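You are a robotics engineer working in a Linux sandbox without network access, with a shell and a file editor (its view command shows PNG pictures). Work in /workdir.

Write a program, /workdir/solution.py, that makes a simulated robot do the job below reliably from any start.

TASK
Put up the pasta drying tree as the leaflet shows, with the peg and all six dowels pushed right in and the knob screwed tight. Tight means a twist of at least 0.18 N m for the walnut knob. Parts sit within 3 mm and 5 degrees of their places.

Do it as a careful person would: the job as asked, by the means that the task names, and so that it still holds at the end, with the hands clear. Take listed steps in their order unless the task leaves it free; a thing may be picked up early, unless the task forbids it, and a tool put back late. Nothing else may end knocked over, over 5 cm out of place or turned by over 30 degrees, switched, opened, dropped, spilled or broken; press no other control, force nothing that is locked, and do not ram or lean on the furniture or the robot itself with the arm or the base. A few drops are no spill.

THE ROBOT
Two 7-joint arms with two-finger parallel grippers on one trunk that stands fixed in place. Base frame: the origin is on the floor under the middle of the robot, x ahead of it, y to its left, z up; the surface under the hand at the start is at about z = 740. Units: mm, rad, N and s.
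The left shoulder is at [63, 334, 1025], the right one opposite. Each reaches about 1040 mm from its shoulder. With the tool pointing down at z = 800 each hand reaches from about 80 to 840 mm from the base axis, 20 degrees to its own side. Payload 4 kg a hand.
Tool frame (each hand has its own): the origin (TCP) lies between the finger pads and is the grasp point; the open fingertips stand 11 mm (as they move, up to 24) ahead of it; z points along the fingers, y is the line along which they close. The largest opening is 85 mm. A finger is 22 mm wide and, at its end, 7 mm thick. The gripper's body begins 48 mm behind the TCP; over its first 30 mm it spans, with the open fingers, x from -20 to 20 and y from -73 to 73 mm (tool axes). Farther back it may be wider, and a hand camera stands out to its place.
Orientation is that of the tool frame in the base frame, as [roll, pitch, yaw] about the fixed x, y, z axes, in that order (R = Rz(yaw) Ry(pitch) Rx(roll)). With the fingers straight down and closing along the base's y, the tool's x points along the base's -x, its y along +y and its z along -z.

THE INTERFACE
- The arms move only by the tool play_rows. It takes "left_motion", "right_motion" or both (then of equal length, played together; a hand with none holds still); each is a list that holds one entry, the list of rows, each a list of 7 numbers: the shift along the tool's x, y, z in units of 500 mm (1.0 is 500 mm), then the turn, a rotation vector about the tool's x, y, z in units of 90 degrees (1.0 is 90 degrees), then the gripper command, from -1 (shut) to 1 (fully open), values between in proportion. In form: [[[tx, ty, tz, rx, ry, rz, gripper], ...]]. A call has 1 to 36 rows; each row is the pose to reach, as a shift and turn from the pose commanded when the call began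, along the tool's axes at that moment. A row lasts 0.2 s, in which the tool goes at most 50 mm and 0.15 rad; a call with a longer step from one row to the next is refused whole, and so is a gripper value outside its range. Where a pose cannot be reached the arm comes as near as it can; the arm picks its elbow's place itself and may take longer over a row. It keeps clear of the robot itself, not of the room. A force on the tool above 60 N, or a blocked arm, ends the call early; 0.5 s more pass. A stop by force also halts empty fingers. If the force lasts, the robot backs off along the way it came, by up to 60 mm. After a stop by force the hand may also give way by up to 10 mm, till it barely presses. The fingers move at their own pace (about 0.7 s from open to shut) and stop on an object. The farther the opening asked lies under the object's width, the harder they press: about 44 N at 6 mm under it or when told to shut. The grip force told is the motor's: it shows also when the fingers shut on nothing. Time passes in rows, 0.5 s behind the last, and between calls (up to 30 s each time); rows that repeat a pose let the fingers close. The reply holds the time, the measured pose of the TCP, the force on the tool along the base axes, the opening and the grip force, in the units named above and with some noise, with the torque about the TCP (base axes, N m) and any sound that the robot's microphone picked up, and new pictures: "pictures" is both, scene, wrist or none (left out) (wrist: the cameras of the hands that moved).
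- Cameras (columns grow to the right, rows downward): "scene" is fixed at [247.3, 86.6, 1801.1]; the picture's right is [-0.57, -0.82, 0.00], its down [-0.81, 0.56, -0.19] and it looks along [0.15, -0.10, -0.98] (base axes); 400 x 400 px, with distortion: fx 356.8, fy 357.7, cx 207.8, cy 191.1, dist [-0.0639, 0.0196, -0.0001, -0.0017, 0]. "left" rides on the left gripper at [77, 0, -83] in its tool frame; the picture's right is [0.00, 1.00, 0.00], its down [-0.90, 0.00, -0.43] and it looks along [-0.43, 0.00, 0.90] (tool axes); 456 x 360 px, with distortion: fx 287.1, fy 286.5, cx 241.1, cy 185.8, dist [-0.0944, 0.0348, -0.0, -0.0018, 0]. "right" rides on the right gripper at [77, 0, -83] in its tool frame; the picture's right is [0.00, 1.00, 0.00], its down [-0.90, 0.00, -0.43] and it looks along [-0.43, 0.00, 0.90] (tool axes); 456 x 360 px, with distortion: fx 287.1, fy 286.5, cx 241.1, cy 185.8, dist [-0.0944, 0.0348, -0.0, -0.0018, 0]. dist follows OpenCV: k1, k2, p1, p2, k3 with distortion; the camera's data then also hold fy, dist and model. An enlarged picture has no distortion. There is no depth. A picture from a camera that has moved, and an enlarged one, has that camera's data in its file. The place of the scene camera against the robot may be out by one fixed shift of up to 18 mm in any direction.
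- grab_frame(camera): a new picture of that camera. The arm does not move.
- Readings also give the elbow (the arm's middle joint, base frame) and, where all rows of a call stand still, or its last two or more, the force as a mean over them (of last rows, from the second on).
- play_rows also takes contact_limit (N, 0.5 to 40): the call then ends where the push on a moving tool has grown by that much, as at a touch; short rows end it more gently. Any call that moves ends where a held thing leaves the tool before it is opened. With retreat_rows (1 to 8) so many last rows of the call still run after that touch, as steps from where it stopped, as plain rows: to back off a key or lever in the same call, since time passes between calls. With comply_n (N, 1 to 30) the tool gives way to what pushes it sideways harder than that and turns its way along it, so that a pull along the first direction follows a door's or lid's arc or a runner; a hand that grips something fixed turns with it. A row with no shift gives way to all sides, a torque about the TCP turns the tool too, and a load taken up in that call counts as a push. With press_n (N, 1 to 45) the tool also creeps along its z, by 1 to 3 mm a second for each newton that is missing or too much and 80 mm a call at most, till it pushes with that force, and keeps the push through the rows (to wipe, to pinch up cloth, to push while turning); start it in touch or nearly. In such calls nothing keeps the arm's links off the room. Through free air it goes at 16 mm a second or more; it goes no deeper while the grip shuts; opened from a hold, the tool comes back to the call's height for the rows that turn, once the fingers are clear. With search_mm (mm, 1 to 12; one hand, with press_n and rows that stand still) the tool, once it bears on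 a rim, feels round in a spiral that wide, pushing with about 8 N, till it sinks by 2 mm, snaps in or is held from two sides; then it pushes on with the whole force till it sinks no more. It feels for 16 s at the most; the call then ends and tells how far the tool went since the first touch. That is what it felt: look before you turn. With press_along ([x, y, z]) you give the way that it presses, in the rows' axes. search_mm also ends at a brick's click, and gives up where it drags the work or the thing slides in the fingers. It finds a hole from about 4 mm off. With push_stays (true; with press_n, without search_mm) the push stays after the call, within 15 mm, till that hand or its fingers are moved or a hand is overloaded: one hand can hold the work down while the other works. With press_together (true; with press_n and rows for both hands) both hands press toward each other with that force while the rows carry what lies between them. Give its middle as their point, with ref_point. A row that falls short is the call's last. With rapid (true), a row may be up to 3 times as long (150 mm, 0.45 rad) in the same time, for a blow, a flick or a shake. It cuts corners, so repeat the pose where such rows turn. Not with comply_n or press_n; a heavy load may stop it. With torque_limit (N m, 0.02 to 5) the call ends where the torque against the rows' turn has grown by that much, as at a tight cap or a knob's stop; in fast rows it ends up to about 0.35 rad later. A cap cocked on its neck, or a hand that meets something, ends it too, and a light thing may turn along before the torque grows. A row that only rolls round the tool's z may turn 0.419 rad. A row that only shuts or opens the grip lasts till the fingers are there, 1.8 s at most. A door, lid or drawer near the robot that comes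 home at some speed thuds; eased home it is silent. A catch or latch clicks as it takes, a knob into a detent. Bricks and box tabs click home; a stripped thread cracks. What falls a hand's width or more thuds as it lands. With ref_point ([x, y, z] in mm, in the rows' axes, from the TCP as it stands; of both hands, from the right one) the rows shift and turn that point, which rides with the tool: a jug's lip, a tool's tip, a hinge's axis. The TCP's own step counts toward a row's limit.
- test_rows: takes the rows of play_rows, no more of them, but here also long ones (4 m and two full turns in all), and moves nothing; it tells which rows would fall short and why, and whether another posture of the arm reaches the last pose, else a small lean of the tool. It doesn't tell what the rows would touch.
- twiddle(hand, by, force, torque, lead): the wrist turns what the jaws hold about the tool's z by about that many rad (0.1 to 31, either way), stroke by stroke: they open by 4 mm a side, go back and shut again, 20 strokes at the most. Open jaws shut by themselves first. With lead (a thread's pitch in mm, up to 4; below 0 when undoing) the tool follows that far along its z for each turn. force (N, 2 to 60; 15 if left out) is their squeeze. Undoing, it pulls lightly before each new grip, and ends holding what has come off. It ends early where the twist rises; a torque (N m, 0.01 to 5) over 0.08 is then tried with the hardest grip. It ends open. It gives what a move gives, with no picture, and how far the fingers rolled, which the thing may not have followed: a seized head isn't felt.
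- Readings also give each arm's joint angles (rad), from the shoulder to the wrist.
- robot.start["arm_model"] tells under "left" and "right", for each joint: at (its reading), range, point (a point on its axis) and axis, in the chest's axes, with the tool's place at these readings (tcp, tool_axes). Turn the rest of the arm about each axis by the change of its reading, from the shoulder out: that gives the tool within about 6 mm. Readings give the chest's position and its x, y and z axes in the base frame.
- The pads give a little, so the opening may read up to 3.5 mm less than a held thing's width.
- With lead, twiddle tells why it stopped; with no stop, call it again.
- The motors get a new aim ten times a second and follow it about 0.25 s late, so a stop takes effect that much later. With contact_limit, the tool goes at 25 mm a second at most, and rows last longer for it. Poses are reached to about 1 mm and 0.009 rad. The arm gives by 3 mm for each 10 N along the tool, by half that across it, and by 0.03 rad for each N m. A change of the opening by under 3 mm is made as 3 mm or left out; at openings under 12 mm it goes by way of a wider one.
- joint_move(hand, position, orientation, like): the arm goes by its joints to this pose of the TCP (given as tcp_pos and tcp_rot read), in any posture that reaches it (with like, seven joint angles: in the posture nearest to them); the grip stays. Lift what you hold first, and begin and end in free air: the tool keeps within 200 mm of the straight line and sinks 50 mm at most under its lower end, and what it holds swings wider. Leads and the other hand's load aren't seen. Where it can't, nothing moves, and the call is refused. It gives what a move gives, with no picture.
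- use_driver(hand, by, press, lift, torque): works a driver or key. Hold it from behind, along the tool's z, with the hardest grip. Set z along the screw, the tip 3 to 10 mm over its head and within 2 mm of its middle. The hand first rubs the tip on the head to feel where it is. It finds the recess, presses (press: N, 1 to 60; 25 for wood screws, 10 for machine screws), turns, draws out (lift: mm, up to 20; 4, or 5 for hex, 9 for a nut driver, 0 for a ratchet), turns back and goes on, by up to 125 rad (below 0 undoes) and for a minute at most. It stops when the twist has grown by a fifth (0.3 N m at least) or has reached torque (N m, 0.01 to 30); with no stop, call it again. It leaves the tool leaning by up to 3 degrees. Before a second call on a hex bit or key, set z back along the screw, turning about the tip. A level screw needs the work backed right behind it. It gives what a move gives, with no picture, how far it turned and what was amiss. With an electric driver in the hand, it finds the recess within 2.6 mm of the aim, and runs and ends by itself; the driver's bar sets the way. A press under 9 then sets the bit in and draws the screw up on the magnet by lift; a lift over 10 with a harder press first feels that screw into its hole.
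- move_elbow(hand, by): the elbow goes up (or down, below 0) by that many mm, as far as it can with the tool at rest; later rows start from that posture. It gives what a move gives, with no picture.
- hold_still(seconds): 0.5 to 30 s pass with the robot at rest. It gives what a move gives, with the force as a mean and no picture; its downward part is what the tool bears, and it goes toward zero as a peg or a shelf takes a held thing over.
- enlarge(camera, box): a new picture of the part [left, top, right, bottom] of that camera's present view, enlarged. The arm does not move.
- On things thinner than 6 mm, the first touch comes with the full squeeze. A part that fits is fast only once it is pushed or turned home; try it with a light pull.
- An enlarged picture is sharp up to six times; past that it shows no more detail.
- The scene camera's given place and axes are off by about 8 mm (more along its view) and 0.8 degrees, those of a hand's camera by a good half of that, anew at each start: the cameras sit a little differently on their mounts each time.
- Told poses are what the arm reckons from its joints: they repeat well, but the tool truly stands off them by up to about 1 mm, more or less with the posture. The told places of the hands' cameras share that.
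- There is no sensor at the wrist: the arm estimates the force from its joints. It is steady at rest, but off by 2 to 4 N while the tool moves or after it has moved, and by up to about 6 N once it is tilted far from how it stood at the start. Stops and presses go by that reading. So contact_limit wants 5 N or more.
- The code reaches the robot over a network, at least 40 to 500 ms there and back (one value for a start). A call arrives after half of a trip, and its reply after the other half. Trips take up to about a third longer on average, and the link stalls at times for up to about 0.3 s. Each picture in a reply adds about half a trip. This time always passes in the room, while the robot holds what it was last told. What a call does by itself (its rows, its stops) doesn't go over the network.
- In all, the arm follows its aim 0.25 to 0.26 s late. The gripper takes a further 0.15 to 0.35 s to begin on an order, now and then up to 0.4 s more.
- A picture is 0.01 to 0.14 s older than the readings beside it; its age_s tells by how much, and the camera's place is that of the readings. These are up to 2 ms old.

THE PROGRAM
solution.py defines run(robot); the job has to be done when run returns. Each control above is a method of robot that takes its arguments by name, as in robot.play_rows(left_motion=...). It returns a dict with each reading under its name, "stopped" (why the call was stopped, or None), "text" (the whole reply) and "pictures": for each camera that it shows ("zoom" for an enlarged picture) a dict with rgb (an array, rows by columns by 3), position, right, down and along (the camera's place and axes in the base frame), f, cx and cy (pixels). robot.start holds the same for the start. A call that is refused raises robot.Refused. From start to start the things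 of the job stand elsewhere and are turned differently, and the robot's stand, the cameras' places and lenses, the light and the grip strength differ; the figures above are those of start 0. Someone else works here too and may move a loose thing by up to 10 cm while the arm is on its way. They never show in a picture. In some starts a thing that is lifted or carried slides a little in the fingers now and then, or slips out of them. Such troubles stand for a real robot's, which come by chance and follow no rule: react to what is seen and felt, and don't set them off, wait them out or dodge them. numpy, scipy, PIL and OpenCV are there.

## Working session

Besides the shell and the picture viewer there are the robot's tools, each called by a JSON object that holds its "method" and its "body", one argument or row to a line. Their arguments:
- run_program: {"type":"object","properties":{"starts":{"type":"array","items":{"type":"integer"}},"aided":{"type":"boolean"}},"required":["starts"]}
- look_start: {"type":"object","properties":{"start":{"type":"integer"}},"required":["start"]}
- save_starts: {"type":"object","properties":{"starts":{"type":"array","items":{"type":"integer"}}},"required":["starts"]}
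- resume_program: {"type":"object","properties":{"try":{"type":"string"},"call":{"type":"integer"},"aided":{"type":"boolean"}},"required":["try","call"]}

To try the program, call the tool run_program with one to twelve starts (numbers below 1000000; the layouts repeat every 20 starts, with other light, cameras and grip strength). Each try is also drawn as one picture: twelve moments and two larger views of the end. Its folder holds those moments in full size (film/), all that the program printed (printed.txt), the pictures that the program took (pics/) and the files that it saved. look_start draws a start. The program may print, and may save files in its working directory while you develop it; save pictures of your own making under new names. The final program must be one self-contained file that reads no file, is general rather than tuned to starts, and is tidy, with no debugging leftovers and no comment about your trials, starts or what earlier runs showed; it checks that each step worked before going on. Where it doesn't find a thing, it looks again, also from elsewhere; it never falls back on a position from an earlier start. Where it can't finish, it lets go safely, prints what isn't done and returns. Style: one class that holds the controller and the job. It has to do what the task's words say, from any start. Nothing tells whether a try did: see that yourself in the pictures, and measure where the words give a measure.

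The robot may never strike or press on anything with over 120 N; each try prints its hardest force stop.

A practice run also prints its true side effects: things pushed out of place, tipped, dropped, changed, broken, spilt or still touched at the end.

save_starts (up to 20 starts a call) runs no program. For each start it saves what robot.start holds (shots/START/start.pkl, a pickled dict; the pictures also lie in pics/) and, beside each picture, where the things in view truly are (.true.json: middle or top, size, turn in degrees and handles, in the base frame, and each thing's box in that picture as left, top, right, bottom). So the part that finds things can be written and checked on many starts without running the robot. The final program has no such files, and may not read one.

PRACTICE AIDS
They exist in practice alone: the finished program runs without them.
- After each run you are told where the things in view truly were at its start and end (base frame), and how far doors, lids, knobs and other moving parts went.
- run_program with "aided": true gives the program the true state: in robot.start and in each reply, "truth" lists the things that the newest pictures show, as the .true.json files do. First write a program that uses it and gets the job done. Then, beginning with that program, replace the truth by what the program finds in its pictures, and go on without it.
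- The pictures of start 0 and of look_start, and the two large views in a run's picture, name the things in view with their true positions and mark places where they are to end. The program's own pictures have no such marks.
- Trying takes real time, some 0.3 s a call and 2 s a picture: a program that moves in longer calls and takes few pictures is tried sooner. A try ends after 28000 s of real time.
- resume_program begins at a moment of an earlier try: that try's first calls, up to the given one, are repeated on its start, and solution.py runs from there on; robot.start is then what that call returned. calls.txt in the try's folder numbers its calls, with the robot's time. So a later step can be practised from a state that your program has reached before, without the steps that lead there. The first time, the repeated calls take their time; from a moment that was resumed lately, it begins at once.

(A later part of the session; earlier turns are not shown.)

View /workdir/view/a.png

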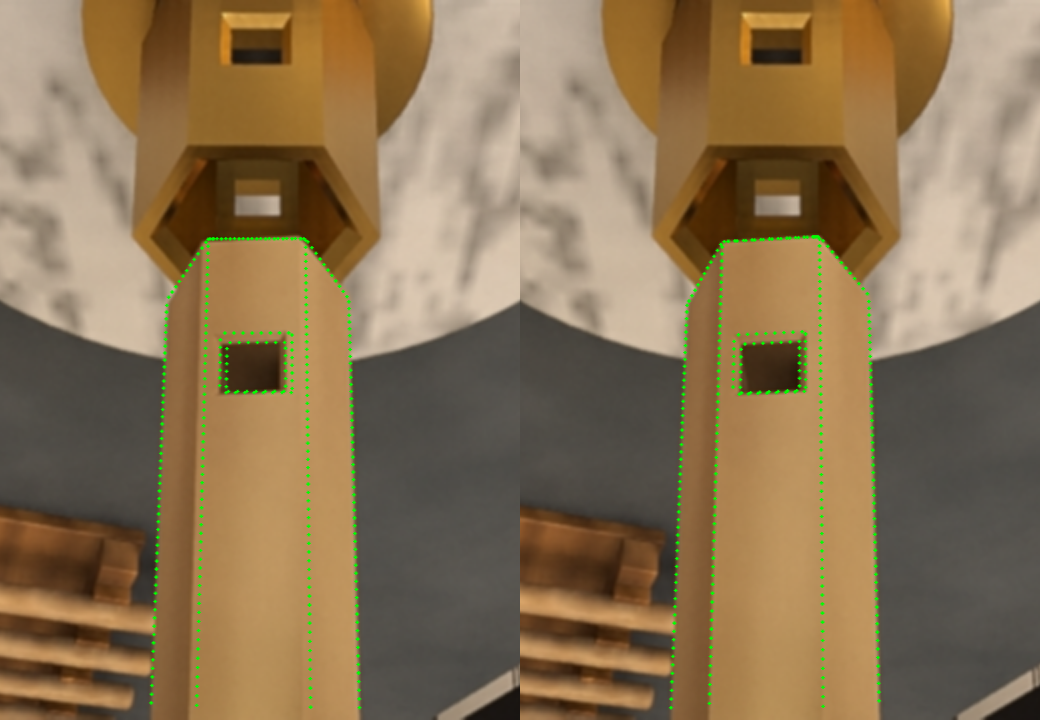

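```bash
cd /workdir && ls && wc -l src/*.py && cat src/a_geom.py
```

```text
build.py
d1.py
d2.py
d3.py
d4.py
d5.py
d_a.txt
d_b.txt
dims.py
dry.py
dry2.py
dry3.py
dry_023.txt
dryall.sh
e1.py
e2.py
e3.py
e4.py
e5.py
e6.py
e7.py
e8.py
ed.py
he7.pkl
ik2.py
kin.py
layouts.txt
lg.sh
mont.py
p.py
pics
pre.sh
probe2.py
probe_base.py
q1.py
runs
shots
solution.py
sq.sh
src
src_bak_019
src_bak_022
src_bak_025
st.py
start0
t1.py
t10.py
t2.py
t3.py
t4.py
t5.py
t6.py
t7.py
t8.py
t9.py
view
views.py
vis.py
  548 src/a_geom.py
 1061 src/b_job.py
  106 src/debug.py
 1715 total
"""Puts up the pasta drying tree: post, peg, head, knob and six dowels, in the leaflet's order.

Poses are 4 x 4 matrices in the base frame; lengths are in mm. Parts are found by colour and then
measured by fitting the edges of their models to enlarged pictures of the hand cameras.
"""
from itertools import islice
from types import SimpleNamespace as Record

import cv2
import numpy as np
from scipy.optimize import least_squares
from scipy.spatial import cKDTree
from scipy.spatial.distance import cdist
from scipy.spatial.transform import Rotation

# ---------------------------------------------------------------- poses

EYE = np.eye(4)
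UP = np.array([0.0, 0.0, 1.0])
norm = np.linalg.norm
inv = np.linalg.inv


def rotation(vector):
    return cv2.Rodrigues(np.asarray(vector, float))[0]


def rotvec(matrix):
    return Rotation.from_matrix(matrix[:3, :3]).as_rotvec()


def frame(origin=(0, 0, 0), axes=EYE):
    pose = np.eye(4)
    pose[:3, :3], pose[:3, 3] = axes[:3, :3], origin
    return pose


def shift(x=0.0, y=0.0, z=0.0):
    return frame((x, y, z))


def turn(axis, degrees):
    return frame(axes=rotation(np.eye(3)["xyz".index(axis)] * np.radians(degrees)))


def twist(six):
    return frame(six[:3], rotation(six[3:6]))


def moved(pose, points):
    return np.asarray(points, float) @ pose[:3, :3].T + pose[:3, 3]


def facing(heading, tilt=0.0):
    """Tool axes: fingers down, leaning towards the heading by tilt, with the camera behind them."""
    return turn("z", heading) @ turn("y", 180 - tilt)


def bearing(vector):
    return np.degrees(np.arctan2(vector[1], vector[0]))


def wrapped(degrees, period=360):
    return (degrees + period / 2) % period - period / 2


def gap(a, b):
    """Distance (mm) and angle (degrees) between two poses."""
    return norm(a[:3, 3] - b[:3, 3]), np.degrees(norm(rotvec(inv(a) @ b)))


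def between(a, b, share):
    return frame(a[:3, 3] + share * (b[:3, 3] - a[:3, 3]), a[:3, :3] @ rotation(share * rotvec(inv(a) @ b)))


# ---------------------------------------------------------------- shapes


def solid(sides, profile, at=EYE, hole=False, rings=None):
    """A prism (or, with no sides, a turned body) along z. The profile lists (z, radius to the surface);
    rings are the profile's corners that show as sharp edges."""
    z, r = np.array(profile, float).T
    return Record(sides=sides, z=z, r=r, at=at, back=inv(at), hole=hole,
                  rings=range(len(z)) if rings is None else rings)


def block(low, high, at=EYE):
    low, high = np.array(low, float), np.array(high, float)
    return solid(4, [(-1, 1), (1, 1)], at @ frame((low + high) / 2, np.diag((high - low) / 2)))


def placed(shape, pose):
    return [solid(s.sides, np.c_[s.z, s.r], pose @ s.at, s.hole, s.rings) for s in shape]


ACROSS = turn("y", 90)
FOOT = [solid(0, [(0, 80), (23.9, 80), (25.8, 78.1)], rings=[1]),
        solid(0, [(25.8, 27), (27.2, 27)], rings=[]),
        solid(6, [(25.8, 15.5), (66, 15.5)], rings=[1]),
        solid(6, [(26, 11.25), (64, 11.25), (66, 13.25), (67, 13.25)], hole=True, rings=[1, 2]),
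        solid(4, [(-17, 4.8), (-15.5, 4.8), (-14, 3.4), (14, 3.4), (15.5, 4.8), (17, 4.8)],
              shift(z=47) @ ACROSS, hole=True, rings=[1, 4])]
POST = [solid(6, [(0, 9.5), (1.5, 11), (189.4, 11), (190, 10.4)]),
        solid(6, [(190, 7), (214, 7), (215.5, 5.5)]),
        solid(0, [(215.5, 2.8), (228, 2.8)], rings=[]),
        solid(4, [(-12, 4.5), (-11, 4.5), (-10.2, 3.7), (10.2, 3.7), (11, 4.5), (12, 4.5)],
              shift(z=21) @ ACROSS, hole=True, rings=[1, 2, 3, 4])]
PEG = [solid(4, [(-22, 6.8), (-20.8, 8), (-0.5, 8), (0, 7.5)], rings=[0, 1, 2]),
       solid(4, [(0, 3.25), (38.7, 3.25), (40, 1.95)], rings=[1, 2])]
HEAD = [solid(6, [(0, 27.8), (1.2, 29), (24.8, 29), (26, 27.8)]),
        solid(6, [(-1, 8.75), (0, 8.75), (1.5, 7.25), (24.5, 7.25), (26, 8.75), (27, 8.75)],
              hole=True, rings=[1, 2, 3, 4])]
HEAD += [solid(0, [(11, 5.1), (27.8, 5.1), (29, 6.35), (30, 6.35)], shift(z=13) @ turn("z", 60 * k) @ ACROSS,
               hole=True, rings=[1, 2]) for k in range(6)]
KNOB = [solid(0, [(0, 11.6), (4, 11.6), (8.9, 14.95), (23, 14.95), (26.5, 13.6), (29, 10.2)], rings=[0]),
        solid(0, [(-1, 3), (0, 3), (12, 3)], hole=True, rings=[1])]
DOWEL = [solid(0, [(-75, 4), (-74, 5), (74, 5), (75, 4)], rings=[])]
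REST = [block((-56, -105, 0), (56, 105, 4))] + [block((x, -105, 4), (x + 12, 105, 21)) for x in (-56, 44)]


def within(body, points, skin):
    local = moved(body.back, points)
    if body.sides:
        angle = np.arange(body.sides // 2) * 2 * np.pi / body.sides
        radius = np.abs(local[..., :2] @ np.array([np.cos(angle), np.sin(angle)])).max(-1)
    else:
        radius = np.hypot(local[..., 0], local[..., 1])
    z = local[..., 2]
    return (z > body.z[0] + skin) & (z < body.z[-1] - skin) & (radius < np.interp(z, body.z, body.r) - skin)


def inside(shape, points):
    found = np.any([within(s, points, 0.06) for s in shape if not s.hole], 0)
    for body in shape:
        if body.hole and found.any():
            found[found] = ~within(body, points[found], -0.02)
    return found


def corners(body, count=96):
    """The body's rings of corners, as an array (rings, corners, 3)."""
    n = body.sides or count
    angle = (np.arange(n) + 0.5) * 2 * np.pi / n
    ring = np.c_[np.cos(angle), np.sin(angle), 0 * angle] / np.cos(np.pi / n) ** (1 if body.sides else 0.5)
    return moved(body.at, ring * body.r[:, None, None] + UP * body.z[:, None, None])


def extent(shape):
    return np.vstack([corners(s, 16).reshape(-1, 3) for s in shape if not s.hole])


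def spaced(starts, ends, step):
    """Evenly spaced points on a set of segments, with their directions."""
    length = norm(ends - starts, axis=1)
    total = np.cumsum(length)
    along = np.arange(step / 2, total[-1], step)
    k = np.searchsorted(total, along)
    direction = (ends - starts)[k] / length[k, None]
    return ends[k] - direction * (total[k] - along)[:, None], direction


def outline(shape, camera, step):
    """Points and directions on all edges of a placed shape that the camera could see."""
    starts, ends = [], []
    for body in shape:
        rings = corners(body)
        loops = [rings[k] for k in body.rings]
        if body.sides and not body.hole:
            starts.append(rings[:-1].reshape(-1, 3))
            ends.append(rings[1:].reshape(-1, 3))
        elif not body.hole:
            points = rings.reshape(-1, 3)
            local = moved(inv(camera), points)
            flat = 1000 * local[:, :2] / np.maximum(local[:, 2:], 5)
            loops.append(points[cv2.convexHull(flat.astype(np.float32), returnPoints=False)[:, 0]])
        starts += loops
        ends += [np.roll(loop, 1, 0) for loop in loops]
    return spaced(np.vstack(starts), np.vstack(ends), step)


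def surface(shape, step=7.0):
    """A cloud of points on the outside of a placed shape."""
    cloud = []
    for body in shape:
        if not body.hole:
            rings = corners(body, 48)
            rings = np.concatenate([0 * rings[:1] + rings[0].mean(0), rings, 0 * rings[:1] + rings[-1].mean(0)])
            for a, b in zip(rings[:-1], rings[1:]):
                for share in np.linspace(0, 1, int(norm(b - a, axis=1).max() / step) + 2):
                    loop = a + share * (b - a)
                    cloud.append(spaced(loop, np.roll(loop, 1, 0), step)[0])
    return np.vstack(cloud)


# ---------------------------------------------------------------- the robot's own shape

SIDE = {"left": 1, "right": -1}
JOINT_SIGNS = {"left": np.array([-1, 1, 1, 1, 1, 1, 1]), "right": np.array([1, 1, -1, 1, -1, 1, -1])}
JOINT_RANGE = np.array([3.054, 2.199, 3.054, 2.53, 3.054, 2.042, 3.054])
UPPER_ARM, FOREARM, HAND = 420.8, 314.3, 309.5


def shoulder(hand):
    return np.array([60.0, 335.0 * SIDE[hand], 1025.0])


def forward(hand, joints):
    """The tool's pose, the elbow and the wrist at these joint angles."""
    angle, axes, points = joints * JOINT_SIGNS[hand], np.eye(3), [shoulder(hand)]
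    for k, length in enumerate((UPPER_ARM, FOREARM, HAND)):
        axes = axes @ rotation((0, 0, angle[2 * k])) @ rotation((0, angle[2 * k + 1], 0))
        points.append(points[-1] + length * axes[:, 2])
    return frame(points[3], axes @ rotation((0, 0, angle[6] + np.pi))), points[1], points[2]


def inverse(hand, pose, swivel):
    """The joint angles that give a tool pose with the elbow swung outwards by swivel degrees, with the wrist
    bent either way, and the elbow's place."""
    span = pose[:3, 3] - HAND * pose[:3, 2] - shoulder(hand)
    reach = norm(span)
    if not 250 < reach < UPPER_ARM + FOREARM - 4:
        return []
    line = span / reach
    along = (UPPER_ARM ** 2 - FOREARM ** 2 + reach ** 2) / (2 * reach)
    rise = rotation(-line * SIDE[hand] * np.radians(swivel)) @ (UP - line * line[2])
    elbow = along * line + np.sqrt(UPPER_ARM ** 2 - along ** 2) * rise / norm(rise)
    angles, axes = [], np.eye(3)
    for link in (elbow, span - elbow, pose[:3, 2]):
        x, y, z = axes.T @ link
        angles += [np.arctan2(y, x), np.arctan2(np.hypot(x, y), z)]
        axes = axes @ rotation((0, 0, angles[-2])) @ rotation((0, angles[-1], 0))
    joints = np.r_[angles, np.radians(bearing(-axes.T @ pose[:3, 0]))] * JOINT_SIGNS[hand]
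    flipped = wrapped(joints * [1, 1, 1, 1, 1, -1, 1] + [0, 0, 0, 0, np.pi, 0, np.pi], 2 * np.pi)
    return [(option, shoulder(hand) + elbow) for option in (joints, flipped)]


def stages(hand, start, goal):
    """Splits a move of the joints into stages, in each of which the tool keeps near a straight line."""
    track = np.array([forward(hand, joints)[0][:3, 3] for joints in np.linspace(start, goal, 15)])
    if norm(track - np.linspace(track[0], track[-1], 15), axis=1).max() < 170:
        return [goal]
    return stages(hand, start, (start + goal) / 2) + stages(hand, (start + goal) / 2, goal)


def fingertip(opening):
    """How far the fingertips stand ahead of the TCP."""
    return np.sqrt(57.15 ** 2 - (opening / 2 - 5.1) ** 2) - 32.0


def fingers(opening):
    """Blocks round the fingers and their links, in the tool frame."""
    y, tip = opening / 2, fingertip(opening)
    lean = np.degrees(np.arcsin((y - 5.1) / 57.15))
    one = [block((-11.8, y, tip - 39), (11.8, y + 8.5, tip + 0.8)),
           block((-14.5, y + 2, tip - 56), (14.5, y + 15, tip - 16)),
           block((-14.5, y + 8, tip - 62), (14.5, y + 34, tip - 40)),
           block((-20.5, -7, -60), (20.5, 7, 7), shift(0, y + 7.6, tip - 44) @ turn("x", -lean)),
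           block((-14.5, y + 20, -75), (14.5, 56 + y / 2, tip - 45))]
    return one + placed(one, turn("z", 180))


def hand_balls(opening):
    """Balls (x, y, z, radius) round the hand, in the tool frame."""
    y, tip = opening / 2, fingertip(opening)
    half = [(x, y + 4, tip - z, 5.5) for x in (-6, 6) for z in (5.5, 14)]
    half += [(x, y + 7.5, tip - z, 8) for x in (-6, 6) for z in (23, 34)]
    half += [(x, y + 8, tip - 46, 10) for x in (-11, 11)]
    half += [(0, y + 21, tip - 53, 15), (0, 42 + y / 4, -56, 19), (0, 20, -68, 22), (60, 25, -145, 27)]
    middle = [(0, 0, z, 42) for z in range(-115, -290, -32)]
    middle += [(-40, 0, -88, 21), (-40, 0, -108, 21), (85, 0, -95, 24), (55, 0, -112, 15)]
    return np.vstack([half, np.array(half) * [1, -1, 1, 1], middle])


def ball_chain(a, b, radius):
    count = int(norm(np.subtract(b, a)) / radius) + 2
    return np.c_[np.linspace(a, b, count), np.full(count, float(radius))]


def ball_gap(a, b):
    return (norm(a[:, None, :3] - b[:, :3], axis=2) - a[:, 3:] - b[:, 3]).min()


# ---------------------------------------------------------------- pictures

WIDTH, HEIGHT = 456, 360
RAY_STEPS = np.r_[0.0, 0.3 * 1.25 ** np.arange(20), np.arange(26, 190, 5)]


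def pixels(view, points):
    local = moved(inv(view.camera), points)
    return local[..., :2] / np.maximum(local[..., 2:], 5) * view.f + view.centre


def on_level(view, uv, z):
    """Where the rays through these pixels meet the level z."""
    flat = (np.asarray(uv, float) - view.centre) / view.f
    rays = np.concatenate([flat, np.ones_like(flat[..., :1])], -1) @ view.camera[:3, :3].T
    return view.camera[:3, 3] + rays * (z - view.camera[2, 3]) / np.minimum(rays[..., 2:], -0.05)


def silhouette(view, shape):
    mask = np.zeros((HEIGHT, WIDTH), np.uint8)
    for body in shape:
        if not body.hole:
            uv = np.clip(pixels(view, corners(body, 24).reshape(-1, 3)), -5000, 5000)
            cv2.fillConvexPoly(mask, cv2.convexHull(uv.round().astype(np.int32)), 1)
    return mask


def grown(mask, size):
    return cv2.dilate(mask.astype(np.uint8), cv2.getStructuringElement(cv2.MORPH_ELLIPSE, (size, size))) > 0


def tones(rgb):
    """Redness, yellowness and lightness of each pixel, on a log scale."""
    log = np.log(cv2.GaussianBlur(rgb.astype(np.float32), (0, 0), 1.0) + 6)
    return np.dstack([log[..., 0] - log[..., 1], log[..., 1] - log[..., 2], log[..., 1]])


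def material(view, name, strictness=0):
    """The mask of a material in a picture, told by its colour against that of the table."""
    red, yellow, light = np.moveaxis(view.tones, 2, 0)
    if name == "walnut":
        mask = (red > 0.07 + 0.025 * strictness) & (yellow < 0.6 * red) & (light < 0.4)
    elif name == "marble":
        mask = (light > 0.42 + 0.1 * strictness) & (red < 0.13) & (yellow < 0.17)
    elif name == "table":
        mask = (abs(red) < 0.07) & (abs(yellow) < 0.09) & (light < 0.42)
    else:
        mask = (red > 0.11) & (yellow > 0.17) & (yellow > 0.6 * red)
        if name == "beech":
            mask &= light - 3 * red > -0.6 + 0.17 * strictness
    return mask & ~view.blind


def blobs(view, mask, level):
    """The patches of a mask, with their holes filled, measured as if they lay at this level."""
    mask = cv2.morphologyEx(mask.astype(np.uint8), cv2.MORPH_OPEN, np.ones((2, 2), np.uint8), anchor=(0, 0))
    mask = cv2.morphologyEx(mask, cv2.MORPH_CLOSE, np.ones((3, 3), np.uint8))
    rim = grown(np.pad(view.blind[1:-1, 1:-1], 1, constant_values=True), 5)
    found = []
    for contour in cv2.findContours(mask, cv2.RETR_EXTERNAL, cv2.CHAIN_APPROX_NONE)[0]:
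        if len(contour) >= 16:
            uv = contour[:, 0]
            edge = on_level(view, uv, level)[:, :2].astype(np.float32)
            m = cv2.moments(edge)
            if m["m00"] > 120:
                size = cv2.minAreaRect(edge)[1]
                patch = cv2.drawContours(np.zeros_like(mask), [contour], 0, 1, -1) > 0
                found.append(Record(middle=np.array([m["m10"] / m["m00"], m["m01"] / m["m00"], level]),
                                    heading=np.degrees(np.arctan2(2 * m["mu11"], m["mu20"] - m["mu02"]) / 2),
                                    length=max(size), width=min(size), uv=uv, edge=edge, patch=patch,
                                    whole=not rim[uv[:, 1], uv[:, 0]].any()))
    return found


def strands(view, mask, level):
    """The patches of a mask, where those of dowels that touch or cross are told apart."""
    found = []
    for blob in blobs(view, mask, level):
        if blob.width < 16 or not 130 < blob.length < 400:
            found.append(blob)
            continue
        first, last = np.nonzero(np.triu(abs(cdist(blob.edge, blob.edge) - 150) < 9))
        lines = np.linspace(blob.uv[first], blob.uv[last], 40).round().astype(int)
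        radius = 5 * view.f / moved(inv(view.camera), blob.middle)[2]
        depth = np.minimum(cv2.distanceTransform((mask & blob.patch).astype(np.uint8), cv2.DIST_L2, 5), radius)
        while len(first):
            values = depth[lines[..., 1], lines[..., 0]] / radius
            best = values.mean(0).argmax()
            if values[:, best].mean() < 0.55:
                break
            patch = cv2.line(np.zeros(mask.shape, np.uint8), *lines[[1, -2], best].tolist(), 1, round(2 * radius))
            found += blobs(view, patch, level)
            depth[patch > 0] = 0
    return found


def disc(view, mask, level, radius):
    """The middle of the disc at this level that the mask fills best, with the least of it round about."""
    x, y = np.mgrid[150:900:4, -600:600:4]
    uv = pixels(view, np.dstack([x, y, 0 * x + level])).astype(np.float32)
    plan = cv2.remap(mask.astype(np.float32), uv[..., 0], uv[..., 1], cv2.INTER_NEAREST)
    out = 4 * np.hypot(*np.mgrid[-30:31, -30:31]) - radius
    best = cv2.filter2D(plan, -1, (out < 0) - 1.5 * ((out > 4) & (out < 36))).argmax()
    return np.array([x.flat[best], y.flat[best], level])


def edge_peaks(view, uv, normals, reach):
    """Offsets along the normals, and strengths (0 to 1), of the colour edges near these pixels."""
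    offsets = np.arange(-reach - 2, reach + 2.01, 0.5)
    tangents = normals[:, ::-1] * [1, -1]
    grid = (uv[:, None, None] + normals[:, None, None] * offsets[:, None, None]
            + tangents[:, None, None] * np.array([-2, 0, 2])[:, None]).reshape(len(uv), -1, 2).astype(np.float32)
    colours = cv2.remap(view.smooth, grid[..., 0], grid[..., 1], cv2.INTER_CUBIC, borderMode=cv2.BORDER_REPLICATE)
    colours = colours.reshape(len(uv), len(offsets), 3, 3).mean(2)
    slope = norm(colours[:, 2:] - colours[:, :-2], axis=2)
    before, here, after = slope[:, :-2], slope[:, 1:-1], slope[:, 2:]
    strength = np.where((here > before) & (here >= after), here, 0)
    place = offsets[2:-2] + 0.25 * (before - after) / np.minimum(before - 2 * here + after, -1e-6)
    best = np.argsort(-strength, 1)[:, :3 + int(reach / 5)]
    strength = np.take_along_axis(strength, best, 1)
    return np.take_along_axis(place, best, 1), strength ** 2 / (strength ** 2 + 16)


def seen_edges(view, shape, others):
    """The visible edge points of a placed shape, their pixels and their normals in the picture."""
    eye = view.camera[:3, 3]
    depth = norm(extent(shape) - eye, axis=1).mean()
    points, directions = outline(shape, view.camera, 4 * depth / view.f)
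    uv = pixels(view, points)
    keep = ((uv > 5) & (uv < [WIDTH - 6, HEIGHT - 6])).all(1)
    for blocker in [shape, view.fingers, *others]:
        rays = (eye - points[keep]) / norm(eye - points[keep], axis=1)[:, None]
        keep[keep] = ~inside(blocker, points[keep, None] + rays[:, None] * RAY_STEPS[:, None]).any(1)
    tangents = pixels(view, points[keep] + 0.1 * directions[keep]) - uv[keep]
    return points[keep], uv[keep], tangents[:, ::-1] * [1, -1] / (norm(tangents, axis=1)[:, None] + 1e-9)


def fit(shape, views, start, spread, pivot, others=()):
    """Refines the pose of a shape from its edges. spread gives the doubt in the start pose, as shifts and
    turns in the frame pivot. The score is the share of the model's visible edges that the pictures confirm;
    it is low too if they fail to confirm the few edges that fix the shape along its axis."""
    spread, x = np.array(spread, float), np.zeros(6)
    draws = np.random.default_rng(0).normal(size=(400, 6)) * np.linspace(0, 1.3, 400)[:, None]

    def change(x):
        return pivot @ twist(x * spread) @ inv(pivot)

    def matches(delta, blur):
        error = offset - (delta @ slopes.T)[..., None]
        return strength * np.exp(-0.5 * (error / blur) ** 2)

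    def settle(delta, blurs):
        for blur in blurs:
            weights = matches(delta, blur)
            rows, best = np.arange(len(weights)), weights.argmax(1)
            weighted = slopes.T * weights[rows, best] / (8 * blur ** 2)
            delta = np.linalg.solve(weighted @ slopes + np.eye(6), weighted @ offset[rows, best] - x)
        return delta

    for stage in range(3):
        slopes, samples = [], []
        for view in views:
            points, uv, normals = seen_edges(view, placed(shape, change(x) @ start), others)
            if len(points):
                nudged = [pixels(view, moved(change(x + 1e-3 * d) @ inv(change(x)), points)) for d in np.eye(6)]
                slopes.append(1e3 * ((np.array(nudged) - uv) * normals).sum(2).T)
                samples.append((view, uv, normals))
        if sum(map(len, slopes)) < 20:
            return Record(pose=start, score=0.0, support=-1e3)
        slopes = np.vstack(slopes)
        reach = np.clip(2.5 * np.percentile(norm(slopes, axis=1), 80), 5, 60) if stage == 0 else 5
        offset, strength = (np.vstack(a) for a in zip(*[edge_peaks(*s, reach) for s in samples]))
        if stage == 0:
            order = np.argsort(-matches(draws, reach / 8).max(2).sum(1))[:6]
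            tries = [settle(d, np.geomspace(max(reach / 6, 1.5), 1, 14)) for d in draws[order]]
            delta = max(tries, key=lambda d: matches(d, 1.0).max(1).sum() - 2 * d @ d)
        else:
            delta = settle(np.zeros(6), np.geomspace(2.0 / stage, 0.7, 10))
        x = x + delta
    agreement = matches(delta, 0.8).max(1)
    endwise = (slopes[:, :3] / spread[:3] @ pivot[:3, :3].T @ start[:3, 2]) ** 2
    score = min(agreement.mean(), 0.15 + (agreement @ endwise + 1) / (endwise.sum() + 1))
    return Record(pose=change(x) @ start, score=score, support=(agreement - 0.4).sum())


def centroid(mask):
    m = cv2.moments(mask.astype(np.uint8))
    return np.array([m["m10"], m["m01"]]) / max(m["m00"], 1)


def guesses(view, blob, part, lies, floor):
    """The ways that a part could lie on a floor to make this patch, with their overlaps, the best first."""
    found, middle = [], centroid(blob.patch)
    for lie in lies:
        level = floor + moved(lie, part.middle)[2]
        spot = on_level(view, middle, level)
        for heading in part.headings:
            pose = shift(*spot[:2], floor) @ turn("z", blob.heading + heading) @ lie
            drawn = (silhouette(view, placed(part.shape, pose)) > 0) & ~view.blind
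            pose = frame(spot - on_level(view, centroid(drawn), level)) @ pose
            drawn = (silhouette(view, placed(part.shape, pose)) > 0) & ~view.blind
            found.append(Record(pose=pose, overlap=(drawn & blob.patch).sum() / (drawn | blob.patch).sum()))
    return sorted(found, key=lambda guess: -guess.overlap)


# ---------------------------------------------------------------- the parts

TABLE = 740.0
FLIP = turn("x", 180)
SIXTHS = [turn("z", 60 * k) for k in range(6)]
HALVES = SIXTHS[::3]


def grip(at, heading, tilt, width, beyond, toll=0):
    """The tool's pose on a part, with the fingertips standing `beyond` past the origin of `at`.
    A grip with a toll is taken only where the others are awkward."""
    return Record(pose=at @ facing(heading, tilt) @ shift(z=beyond - fingertip(width)), width=width, toll=toll)


def prod(point, heading, tilt, opening):
    """The tool's pose that sets the foremost edge of the leaning fingertips on a point."""
    return grip(frame(point), heading, tilt, opening, 0).pose @ shift(x=11 * np.sign(tilt))


def part(shape, colour, middle, length, width, lies, headings, grips=(), spare=(), lead=EYE, depth=0.0):
    """length and width bound its patch in a picture. lies are the pitches and rolls at which it comes to rest:
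    the first is the usual one, the others follow a fall; headings are those worth trying. grips suit its joint,
    spare ones only move it. lead is the frame of the end that goes in first, and depth how far it goes in."""
    cloud = surface(shape, 5.0)
    skin = cloud[np.unique((cloud // 14).astype(int), axis=0, return_index=True)[1]]
    lies = [turn("y", pitch) @ turn("z", roll) @ shift(z=-middle) for pitch, roll in lies]
    return Record(shape=shape, colour=colour, middle=np.array([0, 0, middle]), length=length, width=width,
                  lies=[shift(z=-moved(lie, extent(shape))[:, 2].min()) @ lie for lie in lies], headings=headings,
                  grips=grips, spare=[*grips, *spare], lead=lead, depth=depth, cloud=cKDTree(cloud), skin=skin)


SIDEWAYS = inv(ACROSS)
EITHER_WAY, ANY_WAY = (0, 180), range(0, 360, 25)
PARTS = {
    "foot": part(FOOT, "marble", 26, (145, 195), (135, 185), [(0, 0)], [0],
                 [grip(s @ shift(z=44), 90, 0, 31, 0) for s in SIXTHS]),
    "post": part(POST, "beech", 114, (185, 260), (16, 45), [(90, 0), (82, 0), (98, 0)], EITHER_WAY,
                 [grip(s @ shift(z=95) @ SIDEWAYS, 0, tilt, 25.4, 2.4, toll)
                  for s in SIXTHS for tilt, toll in ((-45, 0), (-33, 2))],
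                 [grip(s @ shift(z=z) @ SIDEWAYS, heading, tilt, 25.4, 4, abs(z - 105) / 20)
                  for s in SIXTHS for z in (105, 55, 155) for heading in EITHER_WAY for tilt in (0, -25)], FLIP, 40),
    "peg": part(PEG, "walnut", 9, (40, 85), (12, 36), [(90, 0), (65, 0), (115, 0)], EITHER_WAY,
                [grip(SIDEWAYS @ shift(-11, 0, -1), 0, 30, 16, 0)],
                [grip(SIDEWAYS @ shift(x=-9), heading, tilt, 16, beyond)
                 for heading in EITHER_WAY for tilt, beyond in ((0, 5), (-25, 1.5), (25, 1.5))], shift(z=40), 40),
    "head": part(HEAD, "walnut", 13, (58, 100), (50, 85), [(0, 0), (90, 0), (22, 0), (22, 20), (22, 40)], ANY_WAY,
                 [grip(s @ shift(z=6), 90, 0, 58, 0) for s in SIXTHS],
                 [grip(s @ flip @ shift(z=z), heading, tilt, width, 3.5, toll) for s in SIXTHS
                  for flip, z in ((EYE, 13), (FLIP, -13)) for heading, tilt, width, toll in
                  ((90, -30, 58, 1), (0, 0, 67, 3), (0, -45, 67, 3), (0, 45, 67, 3))], FLIP, 25.5),
    "knob": part(KNOB, "walnut", 14, (25, 55), (22, 42), [(0, 0), (90, 0), (135, 0), (180, 0)], ANY_WAY,
                 [grip(s @ shift(z=6), 0, 0, 30, 0) for s in SIXTHS],
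                 [grip(s @ shift(z=15), 0, tilt, 30, 5.5, 1) for s in SIXTHS for tilt in range(-165, 181, 15)],
                 FLIP, 12),
    "dowel": part(DOWEL, "beech", 0, (130, 175), (5, 19), [(90, 0), (82, 0), (98, 0)], [0],
                  [grip(SIDEWAYS @ shift(x=-x), 180, -tilt, 10, beyond, toll)
                   for x, tilt, beyond, toll in ((19, 40, 8.5, 0), (21, 35, 8.5, 0), (21, 28, -1, 5))],
                  [grip(SIDEWAYS @ shift(x=x), 0, tilt, 10, beyond, abs(x) / 30)
                   for x in (0, -35, 35, -66, 66) for tilt, beyond in ((0, 3.5), (-28, -1))], shift(z=75), 19),
    "rest": part(REST, "wood", 10, (190, 245), (105, 185), [(0, 0)], [90]),
}
```

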